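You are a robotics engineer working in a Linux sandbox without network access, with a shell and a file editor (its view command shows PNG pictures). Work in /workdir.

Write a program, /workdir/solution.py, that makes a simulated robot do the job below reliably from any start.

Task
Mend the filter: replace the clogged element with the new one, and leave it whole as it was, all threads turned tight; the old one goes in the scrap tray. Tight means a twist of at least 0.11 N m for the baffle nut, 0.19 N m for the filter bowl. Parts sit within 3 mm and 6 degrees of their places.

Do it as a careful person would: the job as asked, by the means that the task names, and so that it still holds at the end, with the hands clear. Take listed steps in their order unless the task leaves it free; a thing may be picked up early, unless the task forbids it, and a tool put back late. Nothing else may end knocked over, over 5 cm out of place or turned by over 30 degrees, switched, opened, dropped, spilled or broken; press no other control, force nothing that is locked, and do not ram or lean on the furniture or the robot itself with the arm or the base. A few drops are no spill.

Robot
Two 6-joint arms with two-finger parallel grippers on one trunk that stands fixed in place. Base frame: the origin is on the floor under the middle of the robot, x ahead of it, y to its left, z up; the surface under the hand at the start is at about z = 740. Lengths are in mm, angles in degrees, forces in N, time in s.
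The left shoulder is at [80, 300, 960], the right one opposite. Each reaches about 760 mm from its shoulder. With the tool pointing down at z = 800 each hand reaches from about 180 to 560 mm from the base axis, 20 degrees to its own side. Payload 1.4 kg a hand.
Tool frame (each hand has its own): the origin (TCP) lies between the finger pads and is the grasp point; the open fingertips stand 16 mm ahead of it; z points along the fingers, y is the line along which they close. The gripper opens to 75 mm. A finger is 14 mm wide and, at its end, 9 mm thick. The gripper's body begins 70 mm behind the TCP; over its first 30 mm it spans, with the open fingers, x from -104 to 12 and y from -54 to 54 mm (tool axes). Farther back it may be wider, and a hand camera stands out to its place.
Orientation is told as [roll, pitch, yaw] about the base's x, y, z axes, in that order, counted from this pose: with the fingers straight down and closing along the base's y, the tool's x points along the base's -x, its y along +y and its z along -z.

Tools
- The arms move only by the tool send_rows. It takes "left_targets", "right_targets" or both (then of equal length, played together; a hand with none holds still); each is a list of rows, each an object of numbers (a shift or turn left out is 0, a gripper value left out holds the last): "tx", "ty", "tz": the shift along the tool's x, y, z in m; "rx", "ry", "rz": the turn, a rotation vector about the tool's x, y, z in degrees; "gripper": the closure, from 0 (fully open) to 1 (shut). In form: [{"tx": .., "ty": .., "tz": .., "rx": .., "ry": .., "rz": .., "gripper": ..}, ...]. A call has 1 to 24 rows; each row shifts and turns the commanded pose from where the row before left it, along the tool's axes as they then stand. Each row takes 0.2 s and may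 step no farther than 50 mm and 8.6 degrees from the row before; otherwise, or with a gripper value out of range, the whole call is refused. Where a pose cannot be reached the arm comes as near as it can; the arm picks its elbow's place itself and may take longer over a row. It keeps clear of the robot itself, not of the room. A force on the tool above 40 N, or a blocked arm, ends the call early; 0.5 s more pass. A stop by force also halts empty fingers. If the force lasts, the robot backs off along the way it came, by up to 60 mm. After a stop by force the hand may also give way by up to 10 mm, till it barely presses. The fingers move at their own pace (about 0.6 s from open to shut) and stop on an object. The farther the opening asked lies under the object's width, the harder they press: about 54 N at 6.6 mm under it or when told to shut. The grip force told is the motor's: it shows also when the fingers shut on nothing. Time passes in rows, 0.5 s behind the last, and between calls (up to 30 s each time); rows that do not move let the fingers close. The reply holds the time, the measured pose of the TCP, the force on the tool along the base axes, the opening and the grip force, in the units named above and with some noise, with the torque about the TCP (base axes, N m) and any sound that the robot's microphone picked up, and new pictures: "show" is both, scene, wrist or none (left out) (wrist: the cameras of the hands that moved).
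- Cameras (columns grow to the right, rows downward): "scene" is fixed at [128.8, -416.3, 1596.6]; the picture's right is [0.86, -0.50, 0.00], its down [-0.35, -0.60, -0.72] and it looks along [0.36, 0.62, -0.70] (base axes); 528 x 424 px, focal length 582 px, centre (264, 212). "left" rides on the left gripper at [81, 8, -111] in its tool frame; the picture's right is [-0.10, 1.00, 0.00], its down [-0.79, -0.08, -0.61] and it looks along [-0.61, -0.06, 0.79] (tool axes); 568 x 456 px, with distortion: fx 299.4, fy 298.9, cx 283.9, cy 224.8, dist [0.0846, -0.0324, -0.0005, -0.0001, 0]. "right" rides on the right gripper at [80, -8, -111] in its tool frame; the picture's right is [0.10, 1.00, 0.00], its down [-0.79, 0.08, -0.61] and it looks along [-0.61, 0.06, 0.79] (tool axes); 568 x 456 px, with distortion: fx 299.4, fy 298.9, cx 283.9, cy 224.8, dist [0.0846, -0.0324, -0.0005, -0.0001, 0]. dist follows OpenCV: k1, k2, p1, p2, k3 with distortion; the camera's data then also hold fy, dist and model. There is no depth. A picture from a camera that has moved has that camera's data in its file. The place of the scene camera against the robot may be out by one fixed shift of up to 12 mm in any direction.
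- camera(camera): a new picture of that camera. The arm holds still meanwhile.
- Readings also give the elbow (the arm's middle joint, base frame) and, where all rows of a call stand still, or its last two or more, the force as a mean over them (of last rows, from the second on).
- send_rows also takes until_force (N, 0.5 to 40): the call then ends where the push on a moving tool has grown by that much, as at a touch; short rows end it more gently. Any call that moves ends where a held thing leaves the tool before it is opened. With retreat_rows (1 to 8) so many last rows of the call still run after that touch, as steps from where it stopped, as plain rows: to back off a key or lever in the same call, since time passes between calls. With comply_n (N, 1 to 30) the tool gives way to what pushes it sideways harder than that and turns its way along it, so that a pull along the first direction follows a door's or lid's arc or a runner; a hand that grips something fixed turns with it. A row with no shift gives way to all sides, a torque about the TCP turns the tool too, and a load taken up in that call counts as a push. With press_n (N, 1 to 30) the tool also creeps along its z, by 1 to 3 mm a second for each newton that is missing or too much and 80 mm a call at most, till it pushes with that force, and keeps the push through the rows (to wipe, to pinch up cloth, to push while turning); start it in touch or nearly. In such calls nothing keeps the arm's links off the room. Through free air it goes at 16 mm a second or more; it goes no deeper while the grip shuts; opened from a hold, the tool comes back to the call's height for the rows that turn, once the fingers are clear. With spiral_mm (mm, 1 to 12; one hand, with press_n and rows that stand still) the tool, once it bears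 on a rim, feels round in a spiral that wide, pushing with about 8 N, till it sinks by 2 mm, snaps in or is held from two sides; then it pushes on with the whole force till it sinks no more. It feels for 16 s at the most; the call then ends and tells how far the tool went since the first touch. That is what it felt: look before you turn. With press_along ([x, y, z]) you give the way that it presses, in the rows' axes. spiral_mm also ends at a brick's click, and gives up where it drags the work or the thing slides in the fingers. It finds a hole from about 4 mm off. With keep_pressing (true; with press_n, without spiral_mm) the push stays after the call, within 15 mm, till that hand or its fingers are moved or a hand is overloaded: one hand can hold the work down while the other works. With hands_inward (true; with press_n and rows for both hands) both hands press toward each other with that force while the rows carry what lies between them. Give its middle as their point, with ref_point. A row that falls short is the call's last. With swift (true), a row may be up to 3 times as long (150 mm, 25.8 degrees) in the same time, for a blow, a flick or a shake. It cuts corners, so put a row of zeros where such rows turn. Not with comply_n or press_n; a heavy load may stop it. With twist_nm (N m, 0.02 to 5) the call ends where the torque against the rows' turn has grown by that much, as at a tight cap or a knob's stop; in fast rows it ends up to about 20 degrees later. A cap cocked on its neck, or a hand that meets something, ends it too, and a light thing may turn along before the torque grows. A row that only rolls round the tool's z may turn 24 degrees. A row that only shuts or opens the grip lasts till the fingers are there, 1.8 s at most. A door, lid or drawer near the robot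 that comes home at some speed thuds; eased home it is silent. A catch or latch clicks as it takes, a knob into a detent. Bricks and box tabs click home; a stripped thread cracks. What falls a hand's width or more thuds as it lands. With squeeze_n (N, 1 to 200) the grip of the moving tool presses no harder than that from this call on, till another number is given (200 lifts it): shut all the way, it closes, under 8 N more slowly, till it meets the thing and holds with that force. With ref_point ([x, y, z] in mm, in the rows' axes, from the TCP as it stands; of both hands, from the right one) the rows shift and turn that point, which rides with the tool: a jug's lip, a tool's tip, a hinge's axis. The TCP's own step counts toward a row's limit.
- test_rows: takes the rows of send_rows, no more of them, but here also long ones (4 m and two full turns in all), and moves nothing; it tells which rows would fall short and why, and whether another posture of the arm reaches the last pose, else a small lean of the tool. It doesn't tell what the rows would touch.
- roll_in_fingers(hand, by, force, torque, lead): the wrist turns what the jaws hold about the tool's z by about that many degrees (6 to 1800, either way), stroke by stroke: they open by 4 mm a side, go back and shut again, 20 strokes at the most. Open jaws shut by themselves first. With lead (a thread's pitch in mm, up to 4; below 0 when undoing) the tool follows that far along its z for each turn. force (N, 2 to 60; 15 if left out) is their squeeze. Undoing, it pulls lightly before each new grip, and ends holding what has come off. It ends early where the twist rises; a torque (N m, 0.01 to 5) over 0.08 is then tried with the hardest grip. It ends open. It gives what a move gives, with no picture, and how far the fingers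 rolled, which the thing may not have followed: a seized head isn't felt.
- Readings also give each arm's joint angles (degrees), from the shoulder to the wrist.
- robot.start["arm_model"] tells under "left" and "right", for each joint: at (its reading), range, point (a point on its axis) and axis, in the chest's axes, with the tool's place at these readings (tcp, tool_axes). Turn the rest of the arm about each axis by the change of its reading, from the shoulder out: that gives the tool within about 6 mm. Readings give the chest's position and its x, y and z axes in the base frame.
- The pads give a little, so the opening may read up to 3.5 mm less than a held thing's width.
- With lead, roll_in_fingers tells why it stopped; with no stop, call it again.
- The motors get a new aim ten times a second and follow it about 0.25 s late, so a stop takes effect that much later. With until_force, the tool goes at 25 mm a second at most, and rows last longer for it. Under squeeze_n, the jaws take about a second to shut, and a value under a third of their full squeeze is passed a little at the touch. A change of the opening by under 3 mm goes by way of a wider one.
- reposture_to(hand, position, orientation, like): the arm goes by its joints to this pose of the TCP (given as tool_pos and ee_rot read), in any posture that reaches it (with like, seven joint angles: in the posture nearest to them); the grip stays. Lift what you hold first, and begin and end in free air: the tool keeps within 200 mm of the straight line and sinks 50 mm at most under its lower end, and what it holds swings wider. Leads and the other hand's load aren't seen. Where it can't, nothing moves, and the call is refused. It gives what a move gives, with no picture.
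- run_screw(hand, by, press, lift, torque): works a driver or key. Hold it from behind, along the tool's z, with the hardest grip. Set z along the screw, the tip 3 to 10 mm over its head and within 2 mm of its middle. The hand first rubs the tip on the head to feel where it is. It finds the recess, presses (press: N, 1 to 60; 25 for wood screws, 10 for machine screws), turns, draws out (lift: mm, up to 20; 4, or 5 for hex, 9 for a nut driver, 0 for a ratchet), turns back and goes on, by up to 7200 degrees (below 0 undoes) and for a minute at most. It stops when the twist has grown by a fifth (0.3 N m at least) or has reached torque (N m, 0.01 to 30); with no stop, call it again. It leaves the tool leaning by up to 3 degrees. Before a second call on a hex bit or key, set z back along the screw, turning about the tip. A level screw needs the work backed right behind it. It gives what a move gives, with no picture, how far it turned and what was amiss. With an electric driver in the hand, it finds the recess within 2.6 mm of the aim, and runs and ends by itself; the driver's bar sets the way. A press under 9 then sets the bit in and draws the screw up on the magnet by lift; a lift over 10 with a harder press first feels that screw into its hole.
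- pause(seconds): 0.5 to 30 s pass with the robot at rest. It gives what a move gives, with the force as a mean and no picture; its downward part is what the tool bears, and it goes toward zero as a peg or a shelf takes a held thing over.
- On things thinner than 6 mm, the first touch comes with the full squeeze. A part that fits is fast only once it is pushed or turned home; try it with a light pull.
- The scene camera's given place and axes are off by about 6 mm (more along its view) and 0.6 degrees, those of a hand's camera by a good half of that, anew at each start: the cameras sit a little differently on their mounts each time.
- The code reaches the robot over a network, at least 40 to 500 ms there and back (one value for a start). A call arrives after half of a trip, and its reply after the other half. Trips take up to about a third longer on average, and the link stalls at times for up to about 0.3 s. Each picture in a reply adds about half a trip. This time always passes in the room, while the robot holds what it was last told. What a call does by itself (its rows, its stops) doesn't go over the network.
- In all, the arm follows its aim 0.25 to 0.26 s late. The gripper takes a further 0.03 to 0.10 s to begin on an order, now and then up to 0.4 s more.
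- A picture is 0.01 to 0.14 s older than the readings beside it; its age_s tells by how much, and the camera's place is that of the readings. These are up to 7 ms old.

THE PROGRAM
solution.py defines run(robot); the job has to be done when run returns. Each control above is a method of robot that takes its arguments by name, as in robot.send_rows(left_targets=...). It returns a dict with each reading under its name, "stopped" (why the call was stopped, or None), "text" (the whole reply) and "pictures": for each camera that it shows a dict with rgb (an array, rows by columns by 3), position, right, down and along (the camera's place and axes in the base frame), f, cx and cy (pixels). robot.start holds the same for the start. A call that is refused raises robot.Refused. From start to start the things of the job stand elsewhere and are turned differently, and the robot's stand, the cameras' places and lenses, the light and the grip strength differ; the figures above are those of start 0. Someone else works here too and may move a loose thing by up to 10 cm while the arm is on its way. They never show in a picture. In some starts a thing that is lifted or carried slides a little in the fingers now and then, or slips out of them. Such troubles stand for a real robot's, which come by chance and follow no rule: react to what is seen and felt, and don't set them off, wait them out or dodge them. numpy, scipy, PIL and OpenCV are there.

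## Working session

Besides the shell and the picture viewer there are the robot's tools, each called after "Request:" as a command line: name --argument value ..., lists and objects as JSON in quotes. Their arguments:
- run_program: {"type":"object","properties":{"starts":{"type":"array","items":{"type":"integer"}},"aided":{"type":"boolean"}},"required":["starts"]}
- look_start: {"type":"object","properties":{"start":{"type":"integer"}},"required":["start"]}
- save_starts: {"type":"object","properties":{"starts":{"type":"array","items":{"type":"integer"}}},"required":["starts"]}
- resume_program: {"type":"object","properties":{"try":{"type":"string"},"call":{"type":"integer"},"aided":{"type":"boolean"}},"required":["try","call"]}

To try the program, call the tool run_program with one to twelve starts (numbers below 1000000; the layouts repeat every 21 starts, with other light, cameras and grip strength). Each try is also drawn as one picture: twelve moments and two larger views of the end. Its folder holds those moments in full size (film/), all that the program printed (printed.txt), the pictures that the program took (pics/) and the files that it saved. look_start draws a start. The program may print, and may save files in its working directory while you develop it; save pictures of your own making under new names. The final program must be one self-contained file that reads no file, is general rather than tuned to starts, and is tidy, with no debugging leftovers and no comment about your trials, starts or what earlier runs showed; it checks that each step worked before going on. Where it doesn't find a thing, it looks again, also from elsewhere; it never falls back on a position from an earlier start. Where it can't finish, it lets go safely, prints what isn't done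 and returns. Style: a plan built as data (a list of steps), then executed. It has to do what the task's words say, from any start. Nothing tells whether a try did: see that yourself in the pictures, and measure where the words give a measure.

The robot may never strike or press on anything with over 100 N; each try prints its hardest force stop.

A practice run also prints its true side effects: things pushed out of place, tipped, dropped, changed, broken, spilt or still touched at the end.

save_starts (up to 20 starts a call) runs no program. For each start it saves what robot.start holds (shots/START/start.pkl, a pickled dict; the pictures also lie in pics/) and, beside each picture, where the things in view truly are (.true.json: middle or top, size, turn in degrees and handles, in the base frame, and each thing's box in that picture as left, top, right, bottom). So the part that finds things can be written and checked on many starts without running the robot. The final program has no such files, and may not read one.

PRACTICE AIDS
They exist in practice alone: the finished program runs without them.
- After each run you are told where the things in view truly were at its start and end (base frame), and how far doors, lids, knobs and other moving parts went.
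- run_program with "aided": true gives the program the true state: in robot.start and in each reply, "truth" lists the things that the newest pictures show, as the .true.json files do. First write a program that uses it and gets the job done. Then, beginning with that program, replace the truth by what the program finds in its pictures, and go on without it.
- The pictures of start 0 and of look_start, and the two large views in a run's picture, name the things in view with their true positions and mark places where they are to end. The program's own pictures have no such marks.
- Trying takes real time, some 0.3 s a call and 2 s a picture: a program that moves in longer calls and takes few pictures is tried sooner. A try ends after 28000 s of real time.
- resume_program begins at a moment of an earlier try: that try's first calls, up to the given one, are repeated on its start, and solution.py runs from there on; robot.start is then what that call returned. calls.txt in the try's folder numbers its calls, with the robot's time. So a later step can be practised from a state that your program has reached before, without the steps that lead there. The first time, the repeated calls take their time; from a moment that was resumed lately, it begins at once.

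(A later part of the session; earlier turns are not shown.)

```bash
cd /workdir; cat parts/p2_arm.py
```

```text
# ------------------------------------------------------------------ the hand

CAMERA = np.array([81.0, 0.0, -118.0])
EASY_TILT = 12.0  # midway between the leans at which the body and the camera come down to the table
LOWEST_GRIP = 86.0  # a tool that is any lower over the filter has its fingertips in the socket


class Trouble(Exception):
    """A step did not work."""


def finger_outline(width):
    edges = []
    for s in (-1, 1):
        def at(x, thickness, z):
            return x, s * (width / 2 + thickness), z
        edges += [line(at(6.6, 3.23, 12.5), at(6.6, 7.35, -10.7), (0, s, 0), LIGHT, 10),
                  line(at(6.6, 8.27, -13.65), at(6.6, 19.97, -41.7), (0, s, 0), LIGHT, 12),
                  line(at(-13.4, 0.84, 10.5), at(-23.5, 0.84, -3), (0, -s, 0), LIGHT, 6),
                  line(at(-23.5, 0.84, -3), at(-37.3, 0.84, -25), (0, -s, 0), LIGHT, 8),
                  line(at(6.6, 0.5, 15), at(6.6, 2, 15), UP, LIGHT, 3)]
    return [(np.concatenate(edges), [])]


def hand_solids(width):
    """Fingers and body as convex solids in the tool's frame."""
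    tip = [(7, 0, 15), (7, 3, 15), (-8, 0, 16), (-8, 3, 16), (7, 8, -12), (7, 0, -12), (-29, 0, -12)]
    root = [(7, 0, -12), (7, 8, -12), (-29, 0, -12), (7, 25, -51), (7, 27, -60), (7, 0, -60), (-55, 0, -60),
            (-55, 27, -60)]
    fingers = [(np.array(part) + [0, width / 2, 0]) * [1, s, 1] for part in (tip, root) for s in (-1, 1)]
    return fingers + [block(56, 56, -100, -56) - [44, 0, 0]]


def hand_balls(width):
    """Balls (x, y, z, radius) round the fingers, the body, the wrist and the camera."""
    finger = (0, 2, 10, 7), (-6, 3, -4, 12), (-12, 6, -25, 18), (-22, 10, -48, 24), (-60, 4, -50, 22)
    fingers = [(x, s * (width / 2 + y), z, r) for x, y, z, r in finger for s in (-1, 1)]
    body = [(x, y, -80, 28) for x in (-80, -46, -14) for y in (-30, 30)] + [(-44, 0, -130, 50), (-44, 0, -175, 75)]
    return np.array(fingers + body + [(30, 0, -125, 30), (*CAMERA, 35)], float)


def row(pose, twist):
    shift, rotation = twist.reshape(2, 3) @ pose[:3, :3]
    return dict(zip(("tx", "ty", "tz", "rx", "ry", "rz"), np.r_[shift / 1000, rotation].tolist()))


class Arm:
    """One arm: its kinematics, the error of its readings, and moves that allow for its friction."""

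    STIFFNESS = np.radians([80.0, 80.0, 80.0, 10.0, 10.0, 10.0])  # N m per degree
    BAND = np.array([0.2, 1.25, 0.85, 0.65, 0.6, 0.5])
    FINE = np.array([0.04, 0.05, 0.06, 0.12, 0.12, 0.2])
    SCALE = np.array([1, 1, 1, 3.5, 3.5, 3.5])
    MARGIN, STRAIGHT = 7.0, 28.0
    TRIMMERS = [1, 3, 4]

    def __init__(self, robot, side):
        self.robot, self.side, self.outward = robot, side, 1 if side == "left" else -1
        start = robot.start
        model = start["arm_model"][side]
        real = self.real = norm(model["axis"], axis=1) > 0.5
        chest = frame(start["chest position"], np.array(start["chest axes"]).T)
        self.zero = np.array(model["at"])[real]
        self.limits = np.array(model["range"])[real] + [self.MARGIN, -self.MARGIN]
        self.pivots = apply(chest, np.array(model["point"])[real])
        self.axes = np.array(model["axis"])[real] @ chest[:3, :3].T
        self.axes /= norm(self.axes, axis=1, keepdims=True)
        self.rest = self.aim = self.told(start)
        self.q = self.aim_q = self.zero
        self.load, self.grip, self.grip_seen = None, np.eye(4), True
        self.error = np.zeros(18)
        self.doubt = np.diag(np.r_[np.full(6, 0.5), 8, 8, 6, 2.5, 2.5, 2.5, 1.5, 1.5, 1.5, 1.5, 1.5, 1.5] ** 2)
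        self.seen_q = self.zero
        self.mount = self.told_mount = inv(self.rest) @ Shot(start["pictures"][side]).pose
        self.mount_share = 0.7
        self.read(start)

    def told(self, reply):
        lean = Rotation.from_euler("xyz", reply[self.side + "_ee_rot"], degrees=True).as_matrix()
        return frame(reply[self.side + "_tool_pos"], lean @ DOWN_TOOL)

    def read(self, reply):
        self.reply = reply
        q = np.array(reply[self.side + "_joint angles"])[self.real]
        pose, jacobian = self.forward(q)
        self.q = q + self.step(jacobian, gap(pose, self.told(reply)), 16)
        self.width = reply[self.side + "_width"]

    def forward(self, q):
        """The tool's pose by the motors, and its twist per degree of each joint."""
        chain, axes, pivots = np.eye(4), [], []
        for axis, pivot, angle in zip(self.axes, self.pivots, q - self.zero):
            axes.append(chain[:3, :3] @ axis)
            pivots.append(apply(chain, pivot))
            rotation = turn(axis * angle)
            chain = chain @ frame(pivot - rotation @ pivot, rotation)
        pose = chain @ self.rest
        return pose, np.c_[np.radians(np.cross(axes, pose[:3, 3] - np.array(pivots))), axes].T

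    def error_basis(self, q):
        """The reading's error is made of joint offsets, a twist fixed in the room and one fixed in the tool."""
        pose, jacobian = self.forward(q)
        return pose, jacobian, np.c_[jacobian, np.eye(6), np.kron(np.eye(2), pose[:3, :3])]

    def true_forward(self, q):
        pose, jacobian, basis = self.error_basis(q)
        return shifted(pose, basis @ self.error), jacobian

    @property
    def pose(self):
        return self.true_forward(self.q)[0]

    def step(self, jacobian, miss, damping):
        jacobian = self.SCALE[:, None] * jacobian
        return np.linalg.solve(jacobian.T @ jacobian + damping * np.eye(6), jacobian.T @ (self.SCALE * miss))

    def joints(self, goal, q):
        """The joint angles near q that truly give the pose, or None."""
        for _ in range(30):
            pose, jacobian = self.true_forward(q)
            miss = gap(pose, goal)
            if norm(self.SCALE * miss) < 0.02:
                return q if q[2] > self.STRAIGHT else None
            step = self.step(jacobian, miss, 0.01)
            q = (q + step * min(1, 25 / np.abs(step).max())).clip(*self.limits.T)
        return None

    def reaches(self, poses):
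        q = self.zero
        for pose in poses:
            q = self.joints(pose, q)
            if q is None:
                return False
        return True

    def keeps_clear(self, poses):
        """Asks the robot whether the arm gets through the poses without meeting the robot itself."""
        aim, q, rows = self.aim, self.zero, []
        for pose in poses:
            q = self.joints(pose, q)
            if q is None:
                return False
            rows.append(row(aim, gap(aim, self.forward(q)[0])))
            aim = self.forward(q)[0]
        text = self.robot.test_rows(**{self.side + "_targets": rows})["text"]
        note_text(text)
        return "would meet" not in text

    def radial(self, point):
        return heading(point - self.pivots[0])

    @property
    def twist(self):
        """The torque about the upright that acts on the tool."""
        return self.reply[self.side + "_ft_torque"][2]

    def call(self, rows, wait=0, **options):
        rows = rows + [{"tx": 0.0} for _ in range(wait)]
        for first in range(0, len(rows), 24):
            self.read(self.robot.send_rows(**{self.side + "_targets": rows[first:first + 24]}, **options))
            note(self, self.reply)
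            if self.reply["stopped"]:
                raise Trouble(f"the {self.side} arm stopped: {self.reply['stopped']}")
            if "out of reach" in self.reply["text"]:
                raise Trouble(f"the {self.side} arm fell short")
            if self.load and self.width < self.load.width - 7:
                raise Trouble(f"the {self.load.name} slipped out of the fingers")

    def sync(self):
        """Makes the motors' aim known, by setting it to where the tool is."""
        self.aim, self.aim_q = self.told(self.reply), self.q
        self.read(self.robot.reposture_to(hand=self.side, position=self.reply[self.side + "_tool_pos"],
                                          orientation=self.reply[self.side + "_ee_rot"],
                                          like=self.reply[self.side + "_joint angles"]))
        note(self, self.reply)

    def rows_to(self, q):
        """Rows that take the motors' aim to these joint angles."""
        twist = gap(self.aim, self.forward(q)[0])
        count = int(max(norm(twist[:3]) / 48, norm(twist[3:]) / 8.5)) + 1
        rows = []
        for _ in range(count):
            rows.append(row(self.aim, twist / count))
            self.aim = shifted(self.aim, twist / count)
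        self.aim_q = q
        return rows

    def lean(self, q, force):
        """How far the aims must lie beyond q for the tool to push with this force."""
        return np.degrees(self.forward(q)[1][:3].T @ force) / 1000 / self.STIFFNESS

    def follow(self, poses, wait=2, push=0.0, jaws=None, squeeze=200):
        """Eases the joints and sets the jaws, then moves through the poses, pushing down with push newtons.

        Each joint's aim leads it by its friction.
        """
        path, skipped = [self.q], 0
        for pose in poses:
            q = self.joints(pose, path[-1])
            if q is None:
                skipped += 1
            else:
                path, skipped = path + list(np.linspace(path[-1], q, skipped + 2)[1:]), 0
        if skipped:
            raise Trouble(f"a pose is out of the {self.side} arm's reach")
        rows = [] if jaws is None else self.rows_to(self.q) + [{"gripper": 1 - jaws / 75}]
        sense, run = np.zeros(6), np.zeros(6)
        for before, q in zip(path, path[1:]):
            step = q - before
            run = np.where(run * step > 0, run + step, step)
            sense = np.where(np.abs(run) > self.FINE, np.sign(run), 0.5 * sense)
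            rows += self.rows_to(q + sense * self.BAND + self.lean(q, -push * UP))
        self.call(rows, wait, **({} if jaws is None else {"squeeze_n": squeeze}))

    def move(self, *goals, speed=25.0, **options):
        """Moves along straight lines from goal to goal; speed is the length of a row."""
        poses = [self.pose]
        for goal in goals:
            start, twist = poses[-1], gap(poses[-1], goal)
            count = int(max(norm(twist[:3]) / speed, norm(twist[3:]) / 7.3)) + 1
            poses += [shifted(start, twist * (i + 1) / count) for i in range(count)]
        self.follow(poses[1:], **options)

    def trim(self, point, goal, within=0.35, tries=5):
        """Brings a point of the tool to the goal by three joints, while friction holds the others."""
        breakaway = {sense: 0.85 * sense * self.BAND for sense in (-1, 1)}
        for _ in range(tries):
            pose, jacobian = self.true_forward(self.q)
            here = apply(pose, point)
            lead = self.aim_q - self.q
            if norm((goal - here) * [1, 1, 0.4]) < within or np.abs(lead).max() > 2.5:
                break
            for sense in (-1, 1):
                breakaway[sense] = np.where(sense * lead > 0.5 * self.BAND, lead, breakaway[sense])
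            motion = jacobian[:3] + np.cross(np.radians(jacobian[3:].T), here - pose[:3, 3]).T
            step = np.zeros(6)
            step[self.TRIMMERS] = np.linalg.solve(motion[:, self.TRIMMERS], goal - here)
            lead = np.where(step > 0, breakaway[1], breakaway[-1]) * (np.abs(step) > 0.5 * self.FINE)
            self.call(self.rows_to(self.q + step + lead), wait=1)

    def sink(self, depth):
        """Lowers the tool by the shoulder alone; what stops it early is pressed on softly."""
        step = depth / -self.forward(self.q)[1][2, 1]
        self.call(self.rows_to(self.q + np.eye(6)[1] * (self.BAND[1] + step / 2))
                  + self.rows_to(self.q + np.eye(6)[1] * (self.BAND[1] + step)), wait=2)

    def jaws(self, width, squeeze=200):
        self.follow([], wait=1, jaws=width, squeeze=squeeze)

    # ---- what the fingers hold

    def take_up(self, part, pose):
        """Notes the pose of the part in the fingers; of two like ends, the one easier to raise counts as its top."""
        grip = inv(self.pose) @ pose
        if part.reversible and abs(tilt_of(inv(grip)) - EASY_TILT) > 90:
            grip = grip @ frame(part.height * UP, turn([0, 180, 0]))
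        self.grip = grip @ frame(rotation=turn((heading(grip[1]) - 90) * UP))
        self.load, self.grip_seen = part, True

    def let_go(self, part):
        """Opens the fingers; where they have no room for that, they first raise the part a little."""
        self.load = None
        for _ in range(3):
            self.jaws(part.opening)
            if self.width > part.width + 8:
                return
            self.move(shifted(self.pose, 10 * UP), speed=4, jaws=0, squeeze=part.squeeze)
        self.load = part
        raise Trouble(f"the fingers can't let go of the {part.name}")

    @property
    def foot(self):
        return (self.pose @ self.grip)[:3, 3]

    @property
    def grips_well(self):
        """Whether the part lies in the fingers about as a good grasp leaves it."""
        tool, part = inv(self.grip), self.load
        return (self.grip_seen and 12 < tilt_of(tool) < 46 and norm(tool[:3, 3] - part.hold * UP) < 13
                and part.seat + tool[2, 3] > LOWEST_GRIP)

    def holding_at(self, foot, yaw, lean=0):
        """The tool's pose at which the held part stands on the spot, leaning up to so far to spare the wrist."""
        upright = tilt_of(inv(self.grip))
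        lean = np.clip(upright - EASY_TILT, -lean, lean)
        rotation = tool_at(foot, yaw, upright - lean)[:3, :3]
        on_edge = self.load.radius * abs(np.sin(np.radians(lean))) * UP
        return frame(foot + on_edge - rotation @ self.grip[:3, 3], rotation)

    def load_solids(self):
        return [apply(self.pose @ self.grip, self.load.solid)] if self.load else []

    def check_grip(self, shot, firm):
        """Finds how the part lies in the fingers: where it was, near there, or slid down and swung round."""
        def fits(poses, spread, reach):
            return [fit_near(shot, self.load.outline, pose, spread, reach) for pose in poses]

        held = self.pose @ self.grip
        slid = (self.pose @ frame(rotation=turn([0, swing, 0])) @ inv(self.pose) @ shifted(held, -slide * UP)
                for slide in np.arange(0, 0.45 * self.load.height, 10) for swing in range(-60, 61, 20))
        searches = [([held], [0.5, 0.3, 0.5, 0.3, 0.5, 0.01], 0)] * firm
        for search in searches + [([held], [4, 1, 4, 1, 4, 0.01], 20), (slid, [5, 1, 5, 1, 8, 0.01], 14)]:
            fit = max(fits(*search), key=lambda fit: fit.merit)
            self.grip_seen = fit.share > 0.6 and fit.count > 15
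            if self.grip_seen:
                self.grip = inv(self.pose) @ fit.pose
                return

    # ---- the hand's camera

    def look(self, firm=False):
        """Takes a picture and checks the grip in it; firm expects that the held part has not shifted."""
        shot = Shot(self.robot.camera(camera=self.side)["pictures"][self.side])
        shot.pose = self.pose @ self.mount
        shot.hidden = shot.cover([apply(inv(self.mount), s) for s in hand_solids(self.width)], 3)
        note_shot(self, shot)
        if self.load:
            self.check_grip(shot, firm)
        return shot

    def find_fingers(self, shot):
        """Sets the camera's place on the hand from where the fingers show, unless they have shown more clearly."""
        hidden, shot.hidden = shot.hidden, np.zeros_like(shot.hidden)
        mount = self.told_mount
        fit = Fit(shot, lambda eye: finger_outline(self.width), lambda x: inv(mount @ frame(x[:3], turn(x[3:]))),
                  np.diag([2.5, 2.5, 5, 0.3, 0.3, 0.3]) ** 2, reach=20)
        shot.hidden = hidden
        note_fit("fingers", fit)
        if fit.share > self.mount_share:
            self.mount, self.mount_share = inv(fit.view(fit.x)), fit.share
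            shot.pose = self.pose @ self.mount

    def locate(self, shot, outline, place, reach=14):
        """Corrects the arm's readings from a picture of a fixed thing that stands at place."""
        pose, _, basis = self.error_basis(self.q)
        guess = shifted(pose, basis @ self.error)
        drift = min(np.abs(self.q - self.seen_q).max() / 40, 1.0)
        doubt = self.doubt.copy()
        doubt[:12, :12] += np.diag([0.12] * 6 + [0.6, 0.6, 0.6, 0.12, 0.12, 0.12]) ** 2 * (1 + 4 * drift)
        covariance = basis @ doubt @ basis.T
        fit = Fit(shot, outline, lambda x: inv(shifted(guess, x) @ self.mount) @ place, covariance, reach)
        note_fit("locate", fit)
        if fit.share < (0.65 if fit.count >= 22 else 0.85) or fit.count < 10:
            return False
        gain = doubt @ basis.T @ inv(covariance)
        self.error = self.error + gain @ fit.x
        self.doubt = doubt - gain @ (covariance - inv(fit.prior + fit.information)) @ gain.T
        self.seen_q = self.q
        shot.pose = self.pose @ self.mount
        return True
```

```bash
cd /workdir; python3 dev/final.py; cp solution.py dev/final_045.py; cp -r parts dev/parts_045; grep -n "open(\|print(" solution.py; head -40 solution.py
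```

```text
unused: []
undefined: []
long lines: [] total 1673
1661:            print(f"Trouble at '{step.name}': {trouble}.")
1670:            print("Not done: " + "; ".join(left.name for left in PLAN[number:]) + ".")
1672:    print("The filter is mended.")
from contextlib import suppress
from dataclasses import dataclass, replace
from functools import cached_property
from itertools import product
from typing import Callable

import cv2
import numpy as np
from numpy.linalg import inv, norm
from scipy.spatial.transform import Rotation

TABLE = 740.0
REACH = 740.0  # no hand gets farther ahead
UP = np.array([0.0, 0.0, 1.0])
DOWN_TOOL = np.diag([-1.0, 1.0, -1.0])
LIGHT, RED, BLUE = np.eye(3)
WARM = RED - 0.5 * BLUE
ANY = np.zeros(3)


# ------------------------------------------------------------------ poses

def turn(vector):
    """Rotation matrix of a rotation vector in degrees."""
    return cv2.Rodrigues(np.radians(np.asarray(vector, float)))[0]


def turn_of(rotation):
    return np.degrees(Rotation.from_matrix(rotation).as_rotvec())


def frame(position=(0, 0, 0), rotation=np.eye(3)):
    pose = np.eye(4)
    pose[:3, :3], pose[:3, 3] = rotation, position
    return pose


def apply(pose, points):
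    return np.asarray(points, float) @ pose[:3, :3].T + pose[:3, 3]
```

Request:
run_program --starts '[141,142,143,144,145,146,147,148,149,150,151,152]' --aided false

```text
start 141: the program ran to its end; ended at 1200 s after 416 calls; force stops 0; side effects: none; picture: runs/045_start141/film.png
truly, at the start (base frame, mm): element middle [321.0, -110.0, 756.0], turned -51.0 degrees; baffle nut middle [437.0, -55.0, 842.0], turned -135.0 degrees; filter bowl middle [437.0, -55.0, 844.0], turned -135.0 degrees; clogged element middle [437.0, -55.0, 820.0], turned -135.0 degrees; scrap tray top [600.0, 65.0, 744.0], turned -135.0 degrees; leaflet middle [676.0, -250.0, 873.0], turned -145.0 degrees; scrap tray middle [600.0, 65.0, 757.0], turned -135.0 degrees
truly, at the end (base frame, mm): element middle [437.0, -56.0, 820.0], turned 4.0 degrees; baffle nut middle [437.0, -55.0, 842.0], turned -170.0 degrees; filter bowl middle [437.0, -55.0, 844.0], turned -112.0 degrees; clogged element middle [601.0, 56.0, 760.0], turned -86.0 degrees; scrap tray top [600.0, 65.0, 744.0], turned -135.0 degrees
The filter is mended.

start 142: the program ran to its end; ended at 1045 s after 411 calls; force stops 0; side effects: none; picture: runs/045_start142/film.png
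truly, at the start (base frame, mm): element middle [509.0, -100.0, 756.0], turned 113.0 degrees; baffle nut middle [437.0, -55.0, 842.0], turned -135.0 degrees; filter bowl middle [437.0, -55.0, 844.0], turned -135.0 degrees; clogged element middle [437.0, -55.0, 820.0], turned -135.0 degrees; scrap tray top [600.0, 65.0, 744.0], turned -135.0 degrees; leaflet middle [669.0, -290.0, 873.0], turned -138.0 degrees; scrap tray middle [600.0, 65.0, 757.0], turned -135.0 degrees
truly, at the end (base frame, mm): element middle [436.0, -55.0, 820.0], turned 37.0 degrees; baffle nut middle [437.0, -55.0, 842.0], turned -170.0 degrees; filter bowl middle [437.0, -55.0, 844.0], turned -106.0 degrees; clogged element middle [602.0, 61.0, 760.0], turned -86.0 degrees; scrap tray top [600.0, 65.0, 744.0], turned -135.0 degrees
The filter is mended.

start 143: the program ran to its end; ended at 1017 s after 404 calls; force stops 0; side effects: none; picture: runs/045_start143/film.png
truly, at the start (base frame, mm): element middle [401.0, 47.0, 756.0], turned -3.0 degrees; baffle nut middle [498.0, 70.0, 842.0], turned -90.0 degrees; filter bowl middle [498.0, 70.0, 844.0], turned -90.0 degrees; clogged element middle [498.0, 70.0, 820.0], turned -90.0 degrees; scrap tray top [528.0, 270.0, 744.0], turned -90.0 degrees; scrap tray middle [528.0, 270.0, 757.0], turned -90.0 degrees; feed cylinder middle [498.0, -583.0, 754.0], turned -90.0 degrees; light sensor middle [652.0, -540.0, 761.0], turned -90.0 degrees; light sensor middle [652.0, -605.0, 761.0], turned -90.0 degrees; leaflet middle [777.0, 83.0, 873.0], turned -87.0 degrees
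truly, at the end (base frame, mm): element middle [498.0, 70.0, 820.0], turned 14.0 degrees; baffle nut middle [498.0, 70.0, 842.0], turned -118.0 degrees; filter bowl middle [498.0, 70.0, 844.0], turned -60.0 degrees; clogged element middle [532.0, 270.0, 760.0], turned -97.0 degrees; scrap tray top [528.0, 270.0, 744.0], turned -90.0 degrees; scrap tray middle [528.0, 270.0, 757.0], turned -90.0 degrees; feed cylinder middle [498.0, -583.0, 754.0], turned -90.0 degrees
The filter is mended.

start 144: the program ran to its end; ended at 1063 s after 445 calls; force stops 0; side effects: none; picture: runs/045_start144/film.png
truly, at the start (base frame, mm): element middle [470.0, -116.0, 756.0], turned 8.0 degrees; baffle nut middle [437.0, -55.0, 842.0], turned -135.0 degrees; filter bowl middle [437.0, -55.0, 844.0], turned -135.0 degrees; clogged element middle [437.0, -55.0, 820.0], turned -135.0 degrees; scrap tray top [600.0, 65.0, 744.0], turned -135.0 degrees; leaflet middle [563.0, -318.0, 873.0], turned -134.0 degrees; scrap tray middle [600.0, 65.0, 757.0], turned -135.0 degrees; light sensor middle [115.0, -595.0, 761.0], turned -135.0 degrees
truly, at the end (base frame, mm): element middle [436.0, -55.0, 820.0], turned 113.0 degrees; baffle nut middle [437.0, -55.0, 842.0], turned -156.0 degrees; filter bowl middle [437.0, -55.0, 844.0], turned -109.0 degrees; clogged element middle [605.0, 70.0, 760.0], turned -145.0 degrees; scrap tray top [600.0, 65.0, 744.0], turned -135.0 degrees; light sensor middle [115.0, -595.0, 761.0], turned -135.0 degrees; leaflet middle [563.0, -318.0, 873.0], turned -134.0 degrees; light sensor middle [69.0, -641.0, 761.0], turned -135.0 degrees
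The filter is mended.

start 145: the program ran to its end; ended at 1068 s after 418 calls; force stops 0; side effects: none; picture: runs/045_start145/film.png
truly, at the start (base frame, mm): baffle nut middle [437.0, -55.0, 842.0], turned -135.0 degrees; filter bowl middle [437.0, -55.0, 844.0], turned -135.0 degrees; scrap tray top [600.0, 65.0, 744.0], turned -135.0 degrees; leaflet middle [640.0, -325.0, 873.0], turned -141.0 degrees; scrap tray middle [600.0, 65.0, 757.0], turned -135.0 degrees; light sensor middle [115.0, -595.0, 761.0], turned -135.0 degrees
truly, at the end (base frame, mm): element middle [437.0, -55.0, 820.0], turned 148.0 degrees; baffle nut middle [437.0, -55.0, 842.0], turned -154.0 degrees; filter bowl middle [437.0, -55.0, 844.0], turned -113.0 degrees; clogged element middle [605.0, 58.0, 760.0], turned -86.0 degrees; scrap tray top [600.0, 65.0, 744.0], turned -135.0 degrees; light sensor middle [115.0, -595.0, 761.0], turned -135.0 degrees; feed cylinder middle [-24.0, -517.0, 754.0], turned -135.0 degrees; leaflet middle [640.0, -325.0, 873.0], turned -141.0 degrees
The filter is mended.

start 146: the program ran to its end; ended at 1100 s after 410 calls; force stops 0; side effects: none; picture: runs/045_start146/film.png
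truly, at the start (base frame, mm): element middle [494.0, -188.0, 756.0], turned 7.0 degrees; baffle nut middle [498.0, 20.0, 842.0], turned -90.0 degrees; filter bowl middle [498.0, 20.0, 844.0], turned -90.0 degrees; scrap tray top [528.0, 220.0, 744.0], turned -90.0 degrees; scrap tray middle [528.0, 220.0, 757.0], turned -90.0 degrees; feed cylinder middle [498.0, -633.0, 754.0], turned -90.0 degrees; light sensor middle [652.0, -590.0, 761.0], turned -90.0 degrees; leaflet middle [796.0, -105.0, 873.0], turned -75.0 degrees
truly, at the end (base frame, mm): element middle [497.0, 20.0, 820.0], turned 4.0 degrees; baffle nut middle [498.0, 20.0, 842.0], turned -124.0 degrees; filter bowl middle [498.0, 20.0, 844.0], turned -63.0 degrees; clogged element middle [536.0, 226.0, 760.0], turned -96.0 degrees; scrap tray top [528.0, 220.0, 744.0], turned -90.0 degrees; scrap tray middle [528.0, 220.0, 757.0], turned -90.0 degrees; feed cylinder middle [498.0, -633.0, 754.0], turned -90.0 degrees
The filter is mended.

start 147: the program ran to its end; ended at 1031 s after 395 calls; force stops 0; side effects: none; picture: runs/045_start147/film.png
truly, at the start (base frame, mm): element middle [517.0, 20.0, 756.0], turned -23.0 degrees; baffle nut middle [498.0, 120.0, 842.0], turned -90.0 degrees; filter bowl middle [498.0, 120.0, 844.0], turned -90.0 degrees; clogged element middle [498.0, 120.0, 820.0], turned -90.0 degrees; scrap tray top [528.0, 320.0, 744.0], turned -90.0 degrees; scrap tray middle [528.0, 320.0, 757.0], turned -90.0 degrees; feed cylinder middle [498.0, -533.0, 754.0], turned -90.0 degrees; light sensor middle [652.0, -490.0, 761.0], turned -90.0 degrees; leaflet middle [718.0, 111.0, 873.0], turned -91.0 degrees; light sensor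 middle [652.0, -555.0, 761.0], turned -90.0 degrees; pusher middle [588.0, -597.0, 752.0], turned -90.0 degrees
truly, at the end (base frame, mm): element middle [498.0, 120.0, 820.0], turned 23.0 degrees; baffle nut middle [498.0, 120.0, 842.0], turned -129.0 degrees; filter bowl middle [498.0, 120.0, 844.0], turned -61.0 degrees; clogged element middle [529.0, 315.0, 760.0], turned -36.0 degrees; scrap tray top [528.0, 320.0, 744.0], turned -90.0 degrees; scrap tray middle [528.0, 320.0, 757.0], turned -90.0 degrees; feed cylinder middle [498.0, -533.0, 754.0], turned -90.0 degrees
The filter is mended.

start 148: the program ran to its end; ended at 1034 s after 410 calls; force stops 0; side effects: none; picture: runs/045_start148/film.png
truly, at the start (base frame, mm): element middle [461.0, 63.0, 756.0], turned -168.0 degrees; baffle nut middle [437.0, -55.0, 842.0], turned -135.0 degrees; filter bowl middle [437.0, -55.0, 844.0], turned -135.0 degrees; clogged element middle [437.0, -55.0, 820.0], turned -135.0 degrees; scrap tray top [600.0, 65.0, 744.0], turned -135.0 degrees; leaflet middle [625.0, -158.0, 873.0], turned -133.0 degrees; scrap tray middle [600.0, 65.0, 757.0], turned -135.0 degrees
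truly, at the end (base frame, mm): element middle [437.0, -54.0, 820.0], turned -168.0 degrees; baffle nut middle [437.0, -55.0, 842.0], turned -172.0 degrees; filter bowl middle [437.0, -55.0, 844.0], turned -111.0 degrees; clogged element middle [599.0, 61.0, 760.0], turned -112.0 degrees; scrap tray top [600.0, 65.0, 744.0], turned -135.0 degrees
The filter is mended.

start 149: the program ran to its end; ended at 1143 s after 408 calls; force stops 0; side effects: none; picture: runs/045_start149/film.png
truly, at the start (base frame, mm): element middle [556.0, -30.0, 756.0], turned -156.0 degrees; baffle nut middle [498.0, 120.0, 842.0], turned -90.0 degrees; filter bowl middle [498.0, 120.0, 844.0], turned -90.0 degrees; clogged element middle [498.0, 120.0, 820.0], turned -90.0 degrees; scrap tray top [528.0, 320.0, 744.0], turned -90.0 degrees; scrap tray middle [528.0, 320.0, 757.0], turned -90.0 degrees; feed cylinder middle [498.0, -533.0, 754.0], turned -90.0 degrees; light sensor middle [652.0, -555.0, 761.0], turned -90.0 degrees; pusher middle [588.0, -597.0, 752.0], turned -90.0 degrees
truly, at the end (base frame, mm): element middle [497.0, 120.0, 820.0], turned -124.0 degrees; baffle nut middle [498.0, 120.0, 842.0], turned -127.0 degrees; filter bowl middle [498.0, 120.0, 844.0], turned -63.0 degrees; clogged element middle [534.0, 317.0, 760.0], turned -111.0 degrees; scrap tray top [528.0, 320.0, 744.0], turned -90.0 degrees; scrap tray middle [528.0, 320.0, 757.0], turned -90.0 degrees; feed cylinder middle [498.0, -533.0, 754.0], turned -90.0 degrees
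Trouble at 'screw the baffle nut on': the baffle nut has been moved.
The filter is mended.

start 150: the program ran to its end; ended at 1133 s after 411 calls; force stops 0; side effects: none; picture: runs/045_start150/film.png
truly, at the start (base frame, mm): element middle [283.0, -1.0, 756.0], turned -79.0 degrees; baffle nut middle [437.0, -55.0, 842.0], turned -135.0 degrees; filter bowl middle [437.0, -55.0, 844.0], turned -135.0 degrees; scrap tray top [600.0, 65.0, 744.0], turned -135.0 degrees; leaflet middle [600.0, -344.0, 873.0], turned -143.0 degrees; scrap tray middle [600.0, 65.0, 757.0], turned -135.0 degrees
truly, at the end (base frame, mm): element middle [437.0, -55.0, 820.0], turned -53.0 degrees; baffle nut middle [437.0, -55.0, 842.0], turned 132.0 degrees; filter bowl middle [437.0, -55.0, 844.0], turned -107.0 degrees; clogged element middle [602.0, 70.0, 760.0], turned -144.0 degrees; scrap tray top [600.0, 65.0, 744.0], turned -135.0 degrees; leaflet middle [600.0, -344.0, 873.0], turned -143.0 degrees
The filter is mended.

start 151: the program ran to its end; ended at 909 s after 198 calls; force stops 0; side effects: filter bowl on the floor; picture: runs/045_start151/film.png
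truly, at the start (base frame, mm): element middle [571.0, 8.0, 756.0], turned 30.0 degrees; baffle nut middle [498.0, 120.0, 842.0], turned -90.0 degrees; filter bowl middle [498.0, 120.0, 844.0], turned -90.0 degrees; clogged element middle [498.0, 120.0, 820.0], turned -90.0 degrees; scrap tray top [528.0, 320.0, 744.0], turned -90.0 degrees; scrap tray middle [528.0, 320.0, 757.0], turned -90.0 degrees; feed cylinder middle [498.0, -533.0, 754.0], turned -90.0 degrees; light sensor middle [652.0, -555.0, 761.0], turned -90.0 degrees; pusher middle [588.0, -597.0, 752.0], turned -90.0 degrees
truly, at the end (base frame, mm): element middle [571.0, 8.0, 756.0], turned 30.0 degrees; baffle nut middle [498.0, 120.0, 842.0], turned -90.0 degrees; clogged element middle [498.0, 120.0, 820.0], turned -90.0 degrees; scrap tray top [528.0, 320.0, 744.0], turned -90.0 degrees; scrap tray middle [528.0, 320.0, 757.0], turned -90.0 degrees; feed cylinder middle [498.0, -533.0, 754.0], turned -90.0 degrees
Trouble at 'unscrew the bowl': the left arm stopped: stopped in row 11 (left hand): the held thing left the tool; the commanded pose is now the measured one.
Trouble at 'unscrew the bowl': the bowl can't be found.
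Trouble at 'unscrew the bowl': the bowl can't be found.
Trouble at 'unscrew the bowl': the bowl can't be found.
Trouble at 'unscrew the bowl': the bowl can't be found.
Trouble at 'unscrew the bowl': the bowl can't be found.
Not done: unscrew the bowl; unscrew the baffle nut; scrap the clogged element; fit the new element; screw the baffle nut on; screw the bowl on; take the hands away.

start 152: the program ran to its end; ended at 1164 s after 406 calls; force stops 0; side effects: none; picture: runs/045_start152/film.png
truly, at the start (base frame, mm): element middle [533.0, -249.0, 756.0], turned -97.0 degrees; baffle nut middle [498.0, 20.0, 842.0], turned -90.0 degrees; filter bowl middle [498.0, 20.0, 844.0], turned -90.0 degrees; clogged element middle [498.0, 20.0, 820.0], turned -90.0 degrees; scrap tray top [528.0, 220.0, 744.0], turned -90.0 degrees; scrap tray middle [528.0, 220.0, 757.0], turned -90.0 degrees; feed cylinder middle [498.0, -633.0, 754.0], turned -90.0 degrees; light sensor middle [652.0, -590.0, 761.0], turned -90.0 degrees; light sensor middle [652.0, -655.0, 761.0], turned -90.0 degrees
truly, at the end (base frame, mm): element middle [497.0, 20.0, 820.0], turned -93.0 degrees; baffle nut middle [498.0, 20.0, 842.0], turned -113.0 degrees; filter bowl middle [498.0, 20.0, 844.0], turned -62.0 degrees; clogged element middle [522.0, 222.0, 760.0], turned -97.0 degrees; scrap tray top [528.0, 220.0, 744.0], turned -90.0 degrees; scrap tray middle [528.0, 220.0, 757.0], turned -90.0 degrees
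The filter is mended.
```

View /workdir/runs/045_start151/film.png

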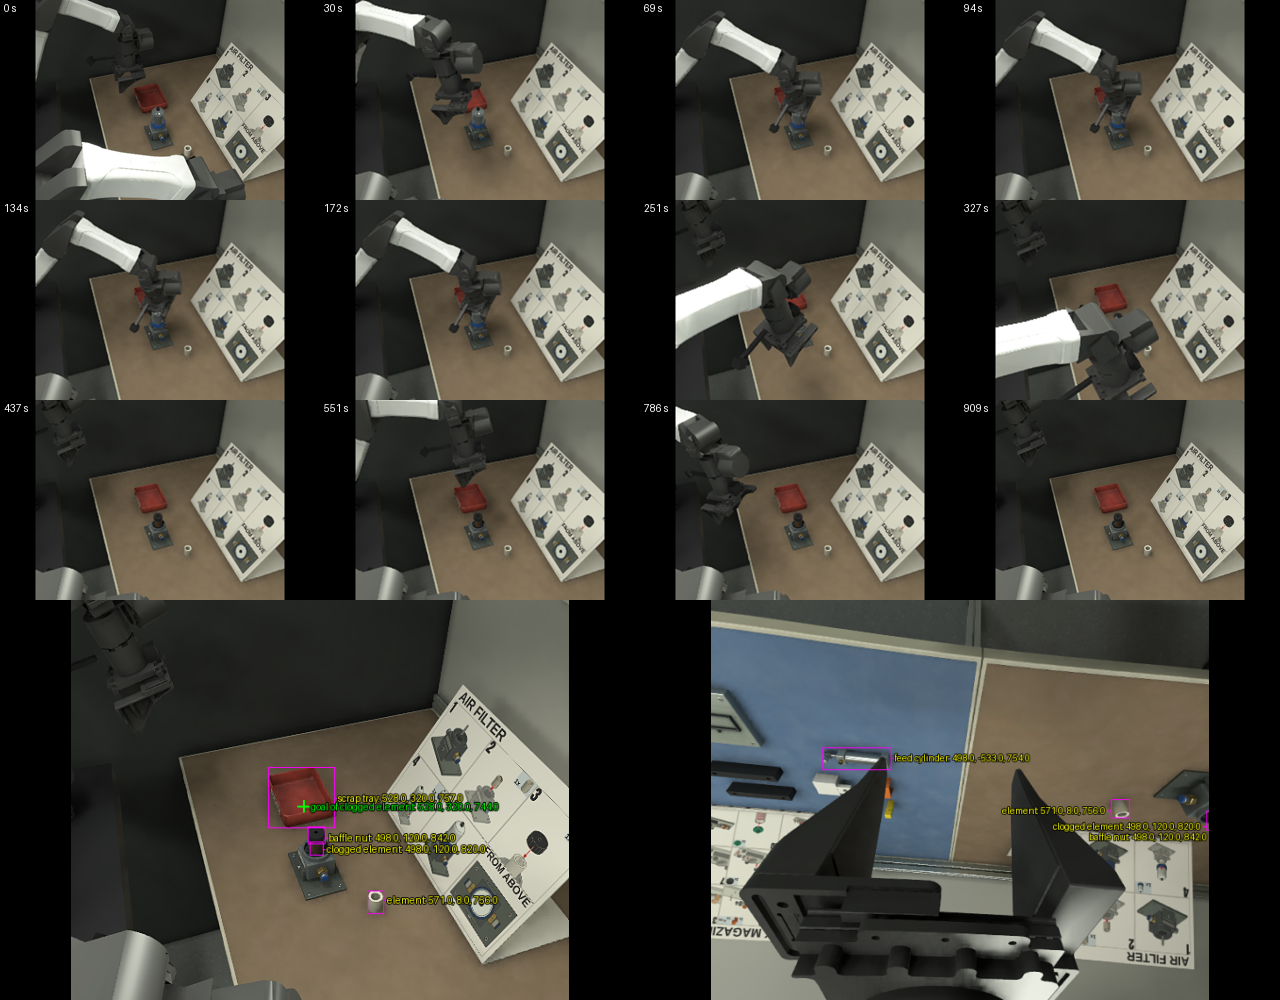

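```bash
cd /workdir; ls runs/045_start151 runs/045_start151/pics | head -80; sed -n 50,100p runs/045_start151/calls.txt | cut -c1-260; cat dev/pp.py
```

```text
runs/045_start151:
calls.txt
film
film.png
pics
printed.txt
solution.py

runs/045_start151/pics:
000_left.json
000_left.png
000_right.json
000_right.png
000_scene.json
000_scene.png
005_left.json
005_left.png
010_right.json
010_right.png
012_left.json
012_left.png
015_left.json
015_left.png
017_left.json
017_left.png
020_left.json
020_left.png
024_left.json
024_left.png
026_left.json
026_left.png
029_left.json
029_left.png
032_left.json
032_left.png
053_left.json
053_left.png
076_left.json
076_left.png
084_left.json
084_left.png
086_left.json
086_left.png
095_left.json
095_left.png
097_left.json
097_left.png
100_left.json
100_left.png
103_left.json
103_left.png
107_right.json
107_right.png
110_right.json
110_right.png
114_left.json
114_left.png
116_left.json
116_left.png
119_left.json
119_left.png
123_right.json
123_right.png
125_right.json
125_right.png
132_left.json
132_left.png
134_left.json
134_left.png
137_left.json
137_left.png
139_left.json
139_left.png
142_left.json
142_left.png
144_left.json
144_left.png
147_left.json
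147_left.png
149_left.json
50 152.1 s send_rows
51 153.9 s send_rows
52 155.1 s send_rows
53 160.6 s send_rows
54 161.7 s reposture_to
55 162.0 s camera
56 163.6 s send_rows
57 164.8 s send_rows
58 171.7 s send_rows
59 173.3 s send_rows
60 175.0 s send_rows
61 176.7 s send_rows
62 177.0 s camera
63 180.7 s send_rows
64 181.0 s camera
65 182.2 s test_rows
66 185.7 s send_rows
67 187.5 s pause
68 188.6 s reposture_to
69 190.4 s send_rows
70 193.9 s send_rows
71 194.3 s camera
72 198.2 s send_rows
73 198.5 s camera
74 207.9 s send_rows
75 208.3 s camera
76 219.5 s send_rows
77 219.8 s camera
78 234.9 s send_rows
79 239.9 s send_rows
80 240.2 s camera
81 250.8 s send_rows
82 251.1 s camera
83 260.8 s send_rows
84 265.7 s send_rows
85 266.1 s camera
86 276.8 s send_rows
87 277.1 s camera
88 286.8 s send_rows
89 287.1 s camera
90 299.1 s send_rows
91 302.8 s send_rows
92 303.1 s camera
93 315.0 s send_rows
94 315.3 s camera
95 327.2 s pause
96 328.2 s reposture_to
97 329.7 s send_rows
98 332.6 s send_rows
99 337.1 s send_rows
100 337.4 s camera
import sys,glob,cv2,numpy as np,json
run,a,b=sys.argv[1],int(sys.argv[2]),int(sys.argv[3]);n=int(sys.argv[4]) if len(sys.argv)>4 else 4
ims=[]
for f in sorted(glob.glob(f'/workdir/runs/{run}/pics/*.png')):
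    k=int(f.split('/')[-1].split('_')[0])
    if a<=k<=b and 'scene' not in f:
        im=cv2.imread(f);im=(255*(im/255)**.7).astype(np.uint8);im=cv2.resize(im,None,fx=.62,fy=.62,interpolation=cv2.INTER_AREA)
        cv2.putText(im,f.split('/')[-1][:-4]+' '+str(np.round(json.load(open(f[:-3]+'json'))['position'])),(3,14),0,.45,(0,255,255),1);ims.append(im)
ims+=[np.zeros_like(ims[0])]*(-len(ims)%n)
cv2.imwrite('/workdir/dev/z.png',np.vstack([np.hstack(ims[i:i+n]) for i in range(0,len(ims),n)]))
```

```bash
cd /workdir; python3 dev/pp.py 045_start151 53 116 4; cat runs/045_start151/printed.txt; ls runs/045_start151/film
```

```text
Trouble at 'unscrew the bowl': the left arm stopped: stopped in row 11 (left hand): the held thing left the tool; the commanded pose is now the measured one.
Trouble at 'unscrew the bowl': the bowl can't be found.
Trouble at 'unscrew the bowl': the bowl can't be found.
Trouble at 'unscrew the bowl': the bowl can't be found.
Trouble at 'unscrew the bowl': the bowl can't be found.
Trouble at 'unscrew the bowl': the bowl can't be found.
Not done: unscrew the bowl; unscrew the baffle nut; scrap the clogged element; fit the new element; screw the baffle nut on; screw the bowl on; take the hands away.
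00_0s.png
01_30s.png
02_69s.png
03_94s.png
04_134s.png
05_172s.png
06_251s.png
07_327s.png
08_437s.png
09_551s.png
10_786s.png
11_909s.png
```

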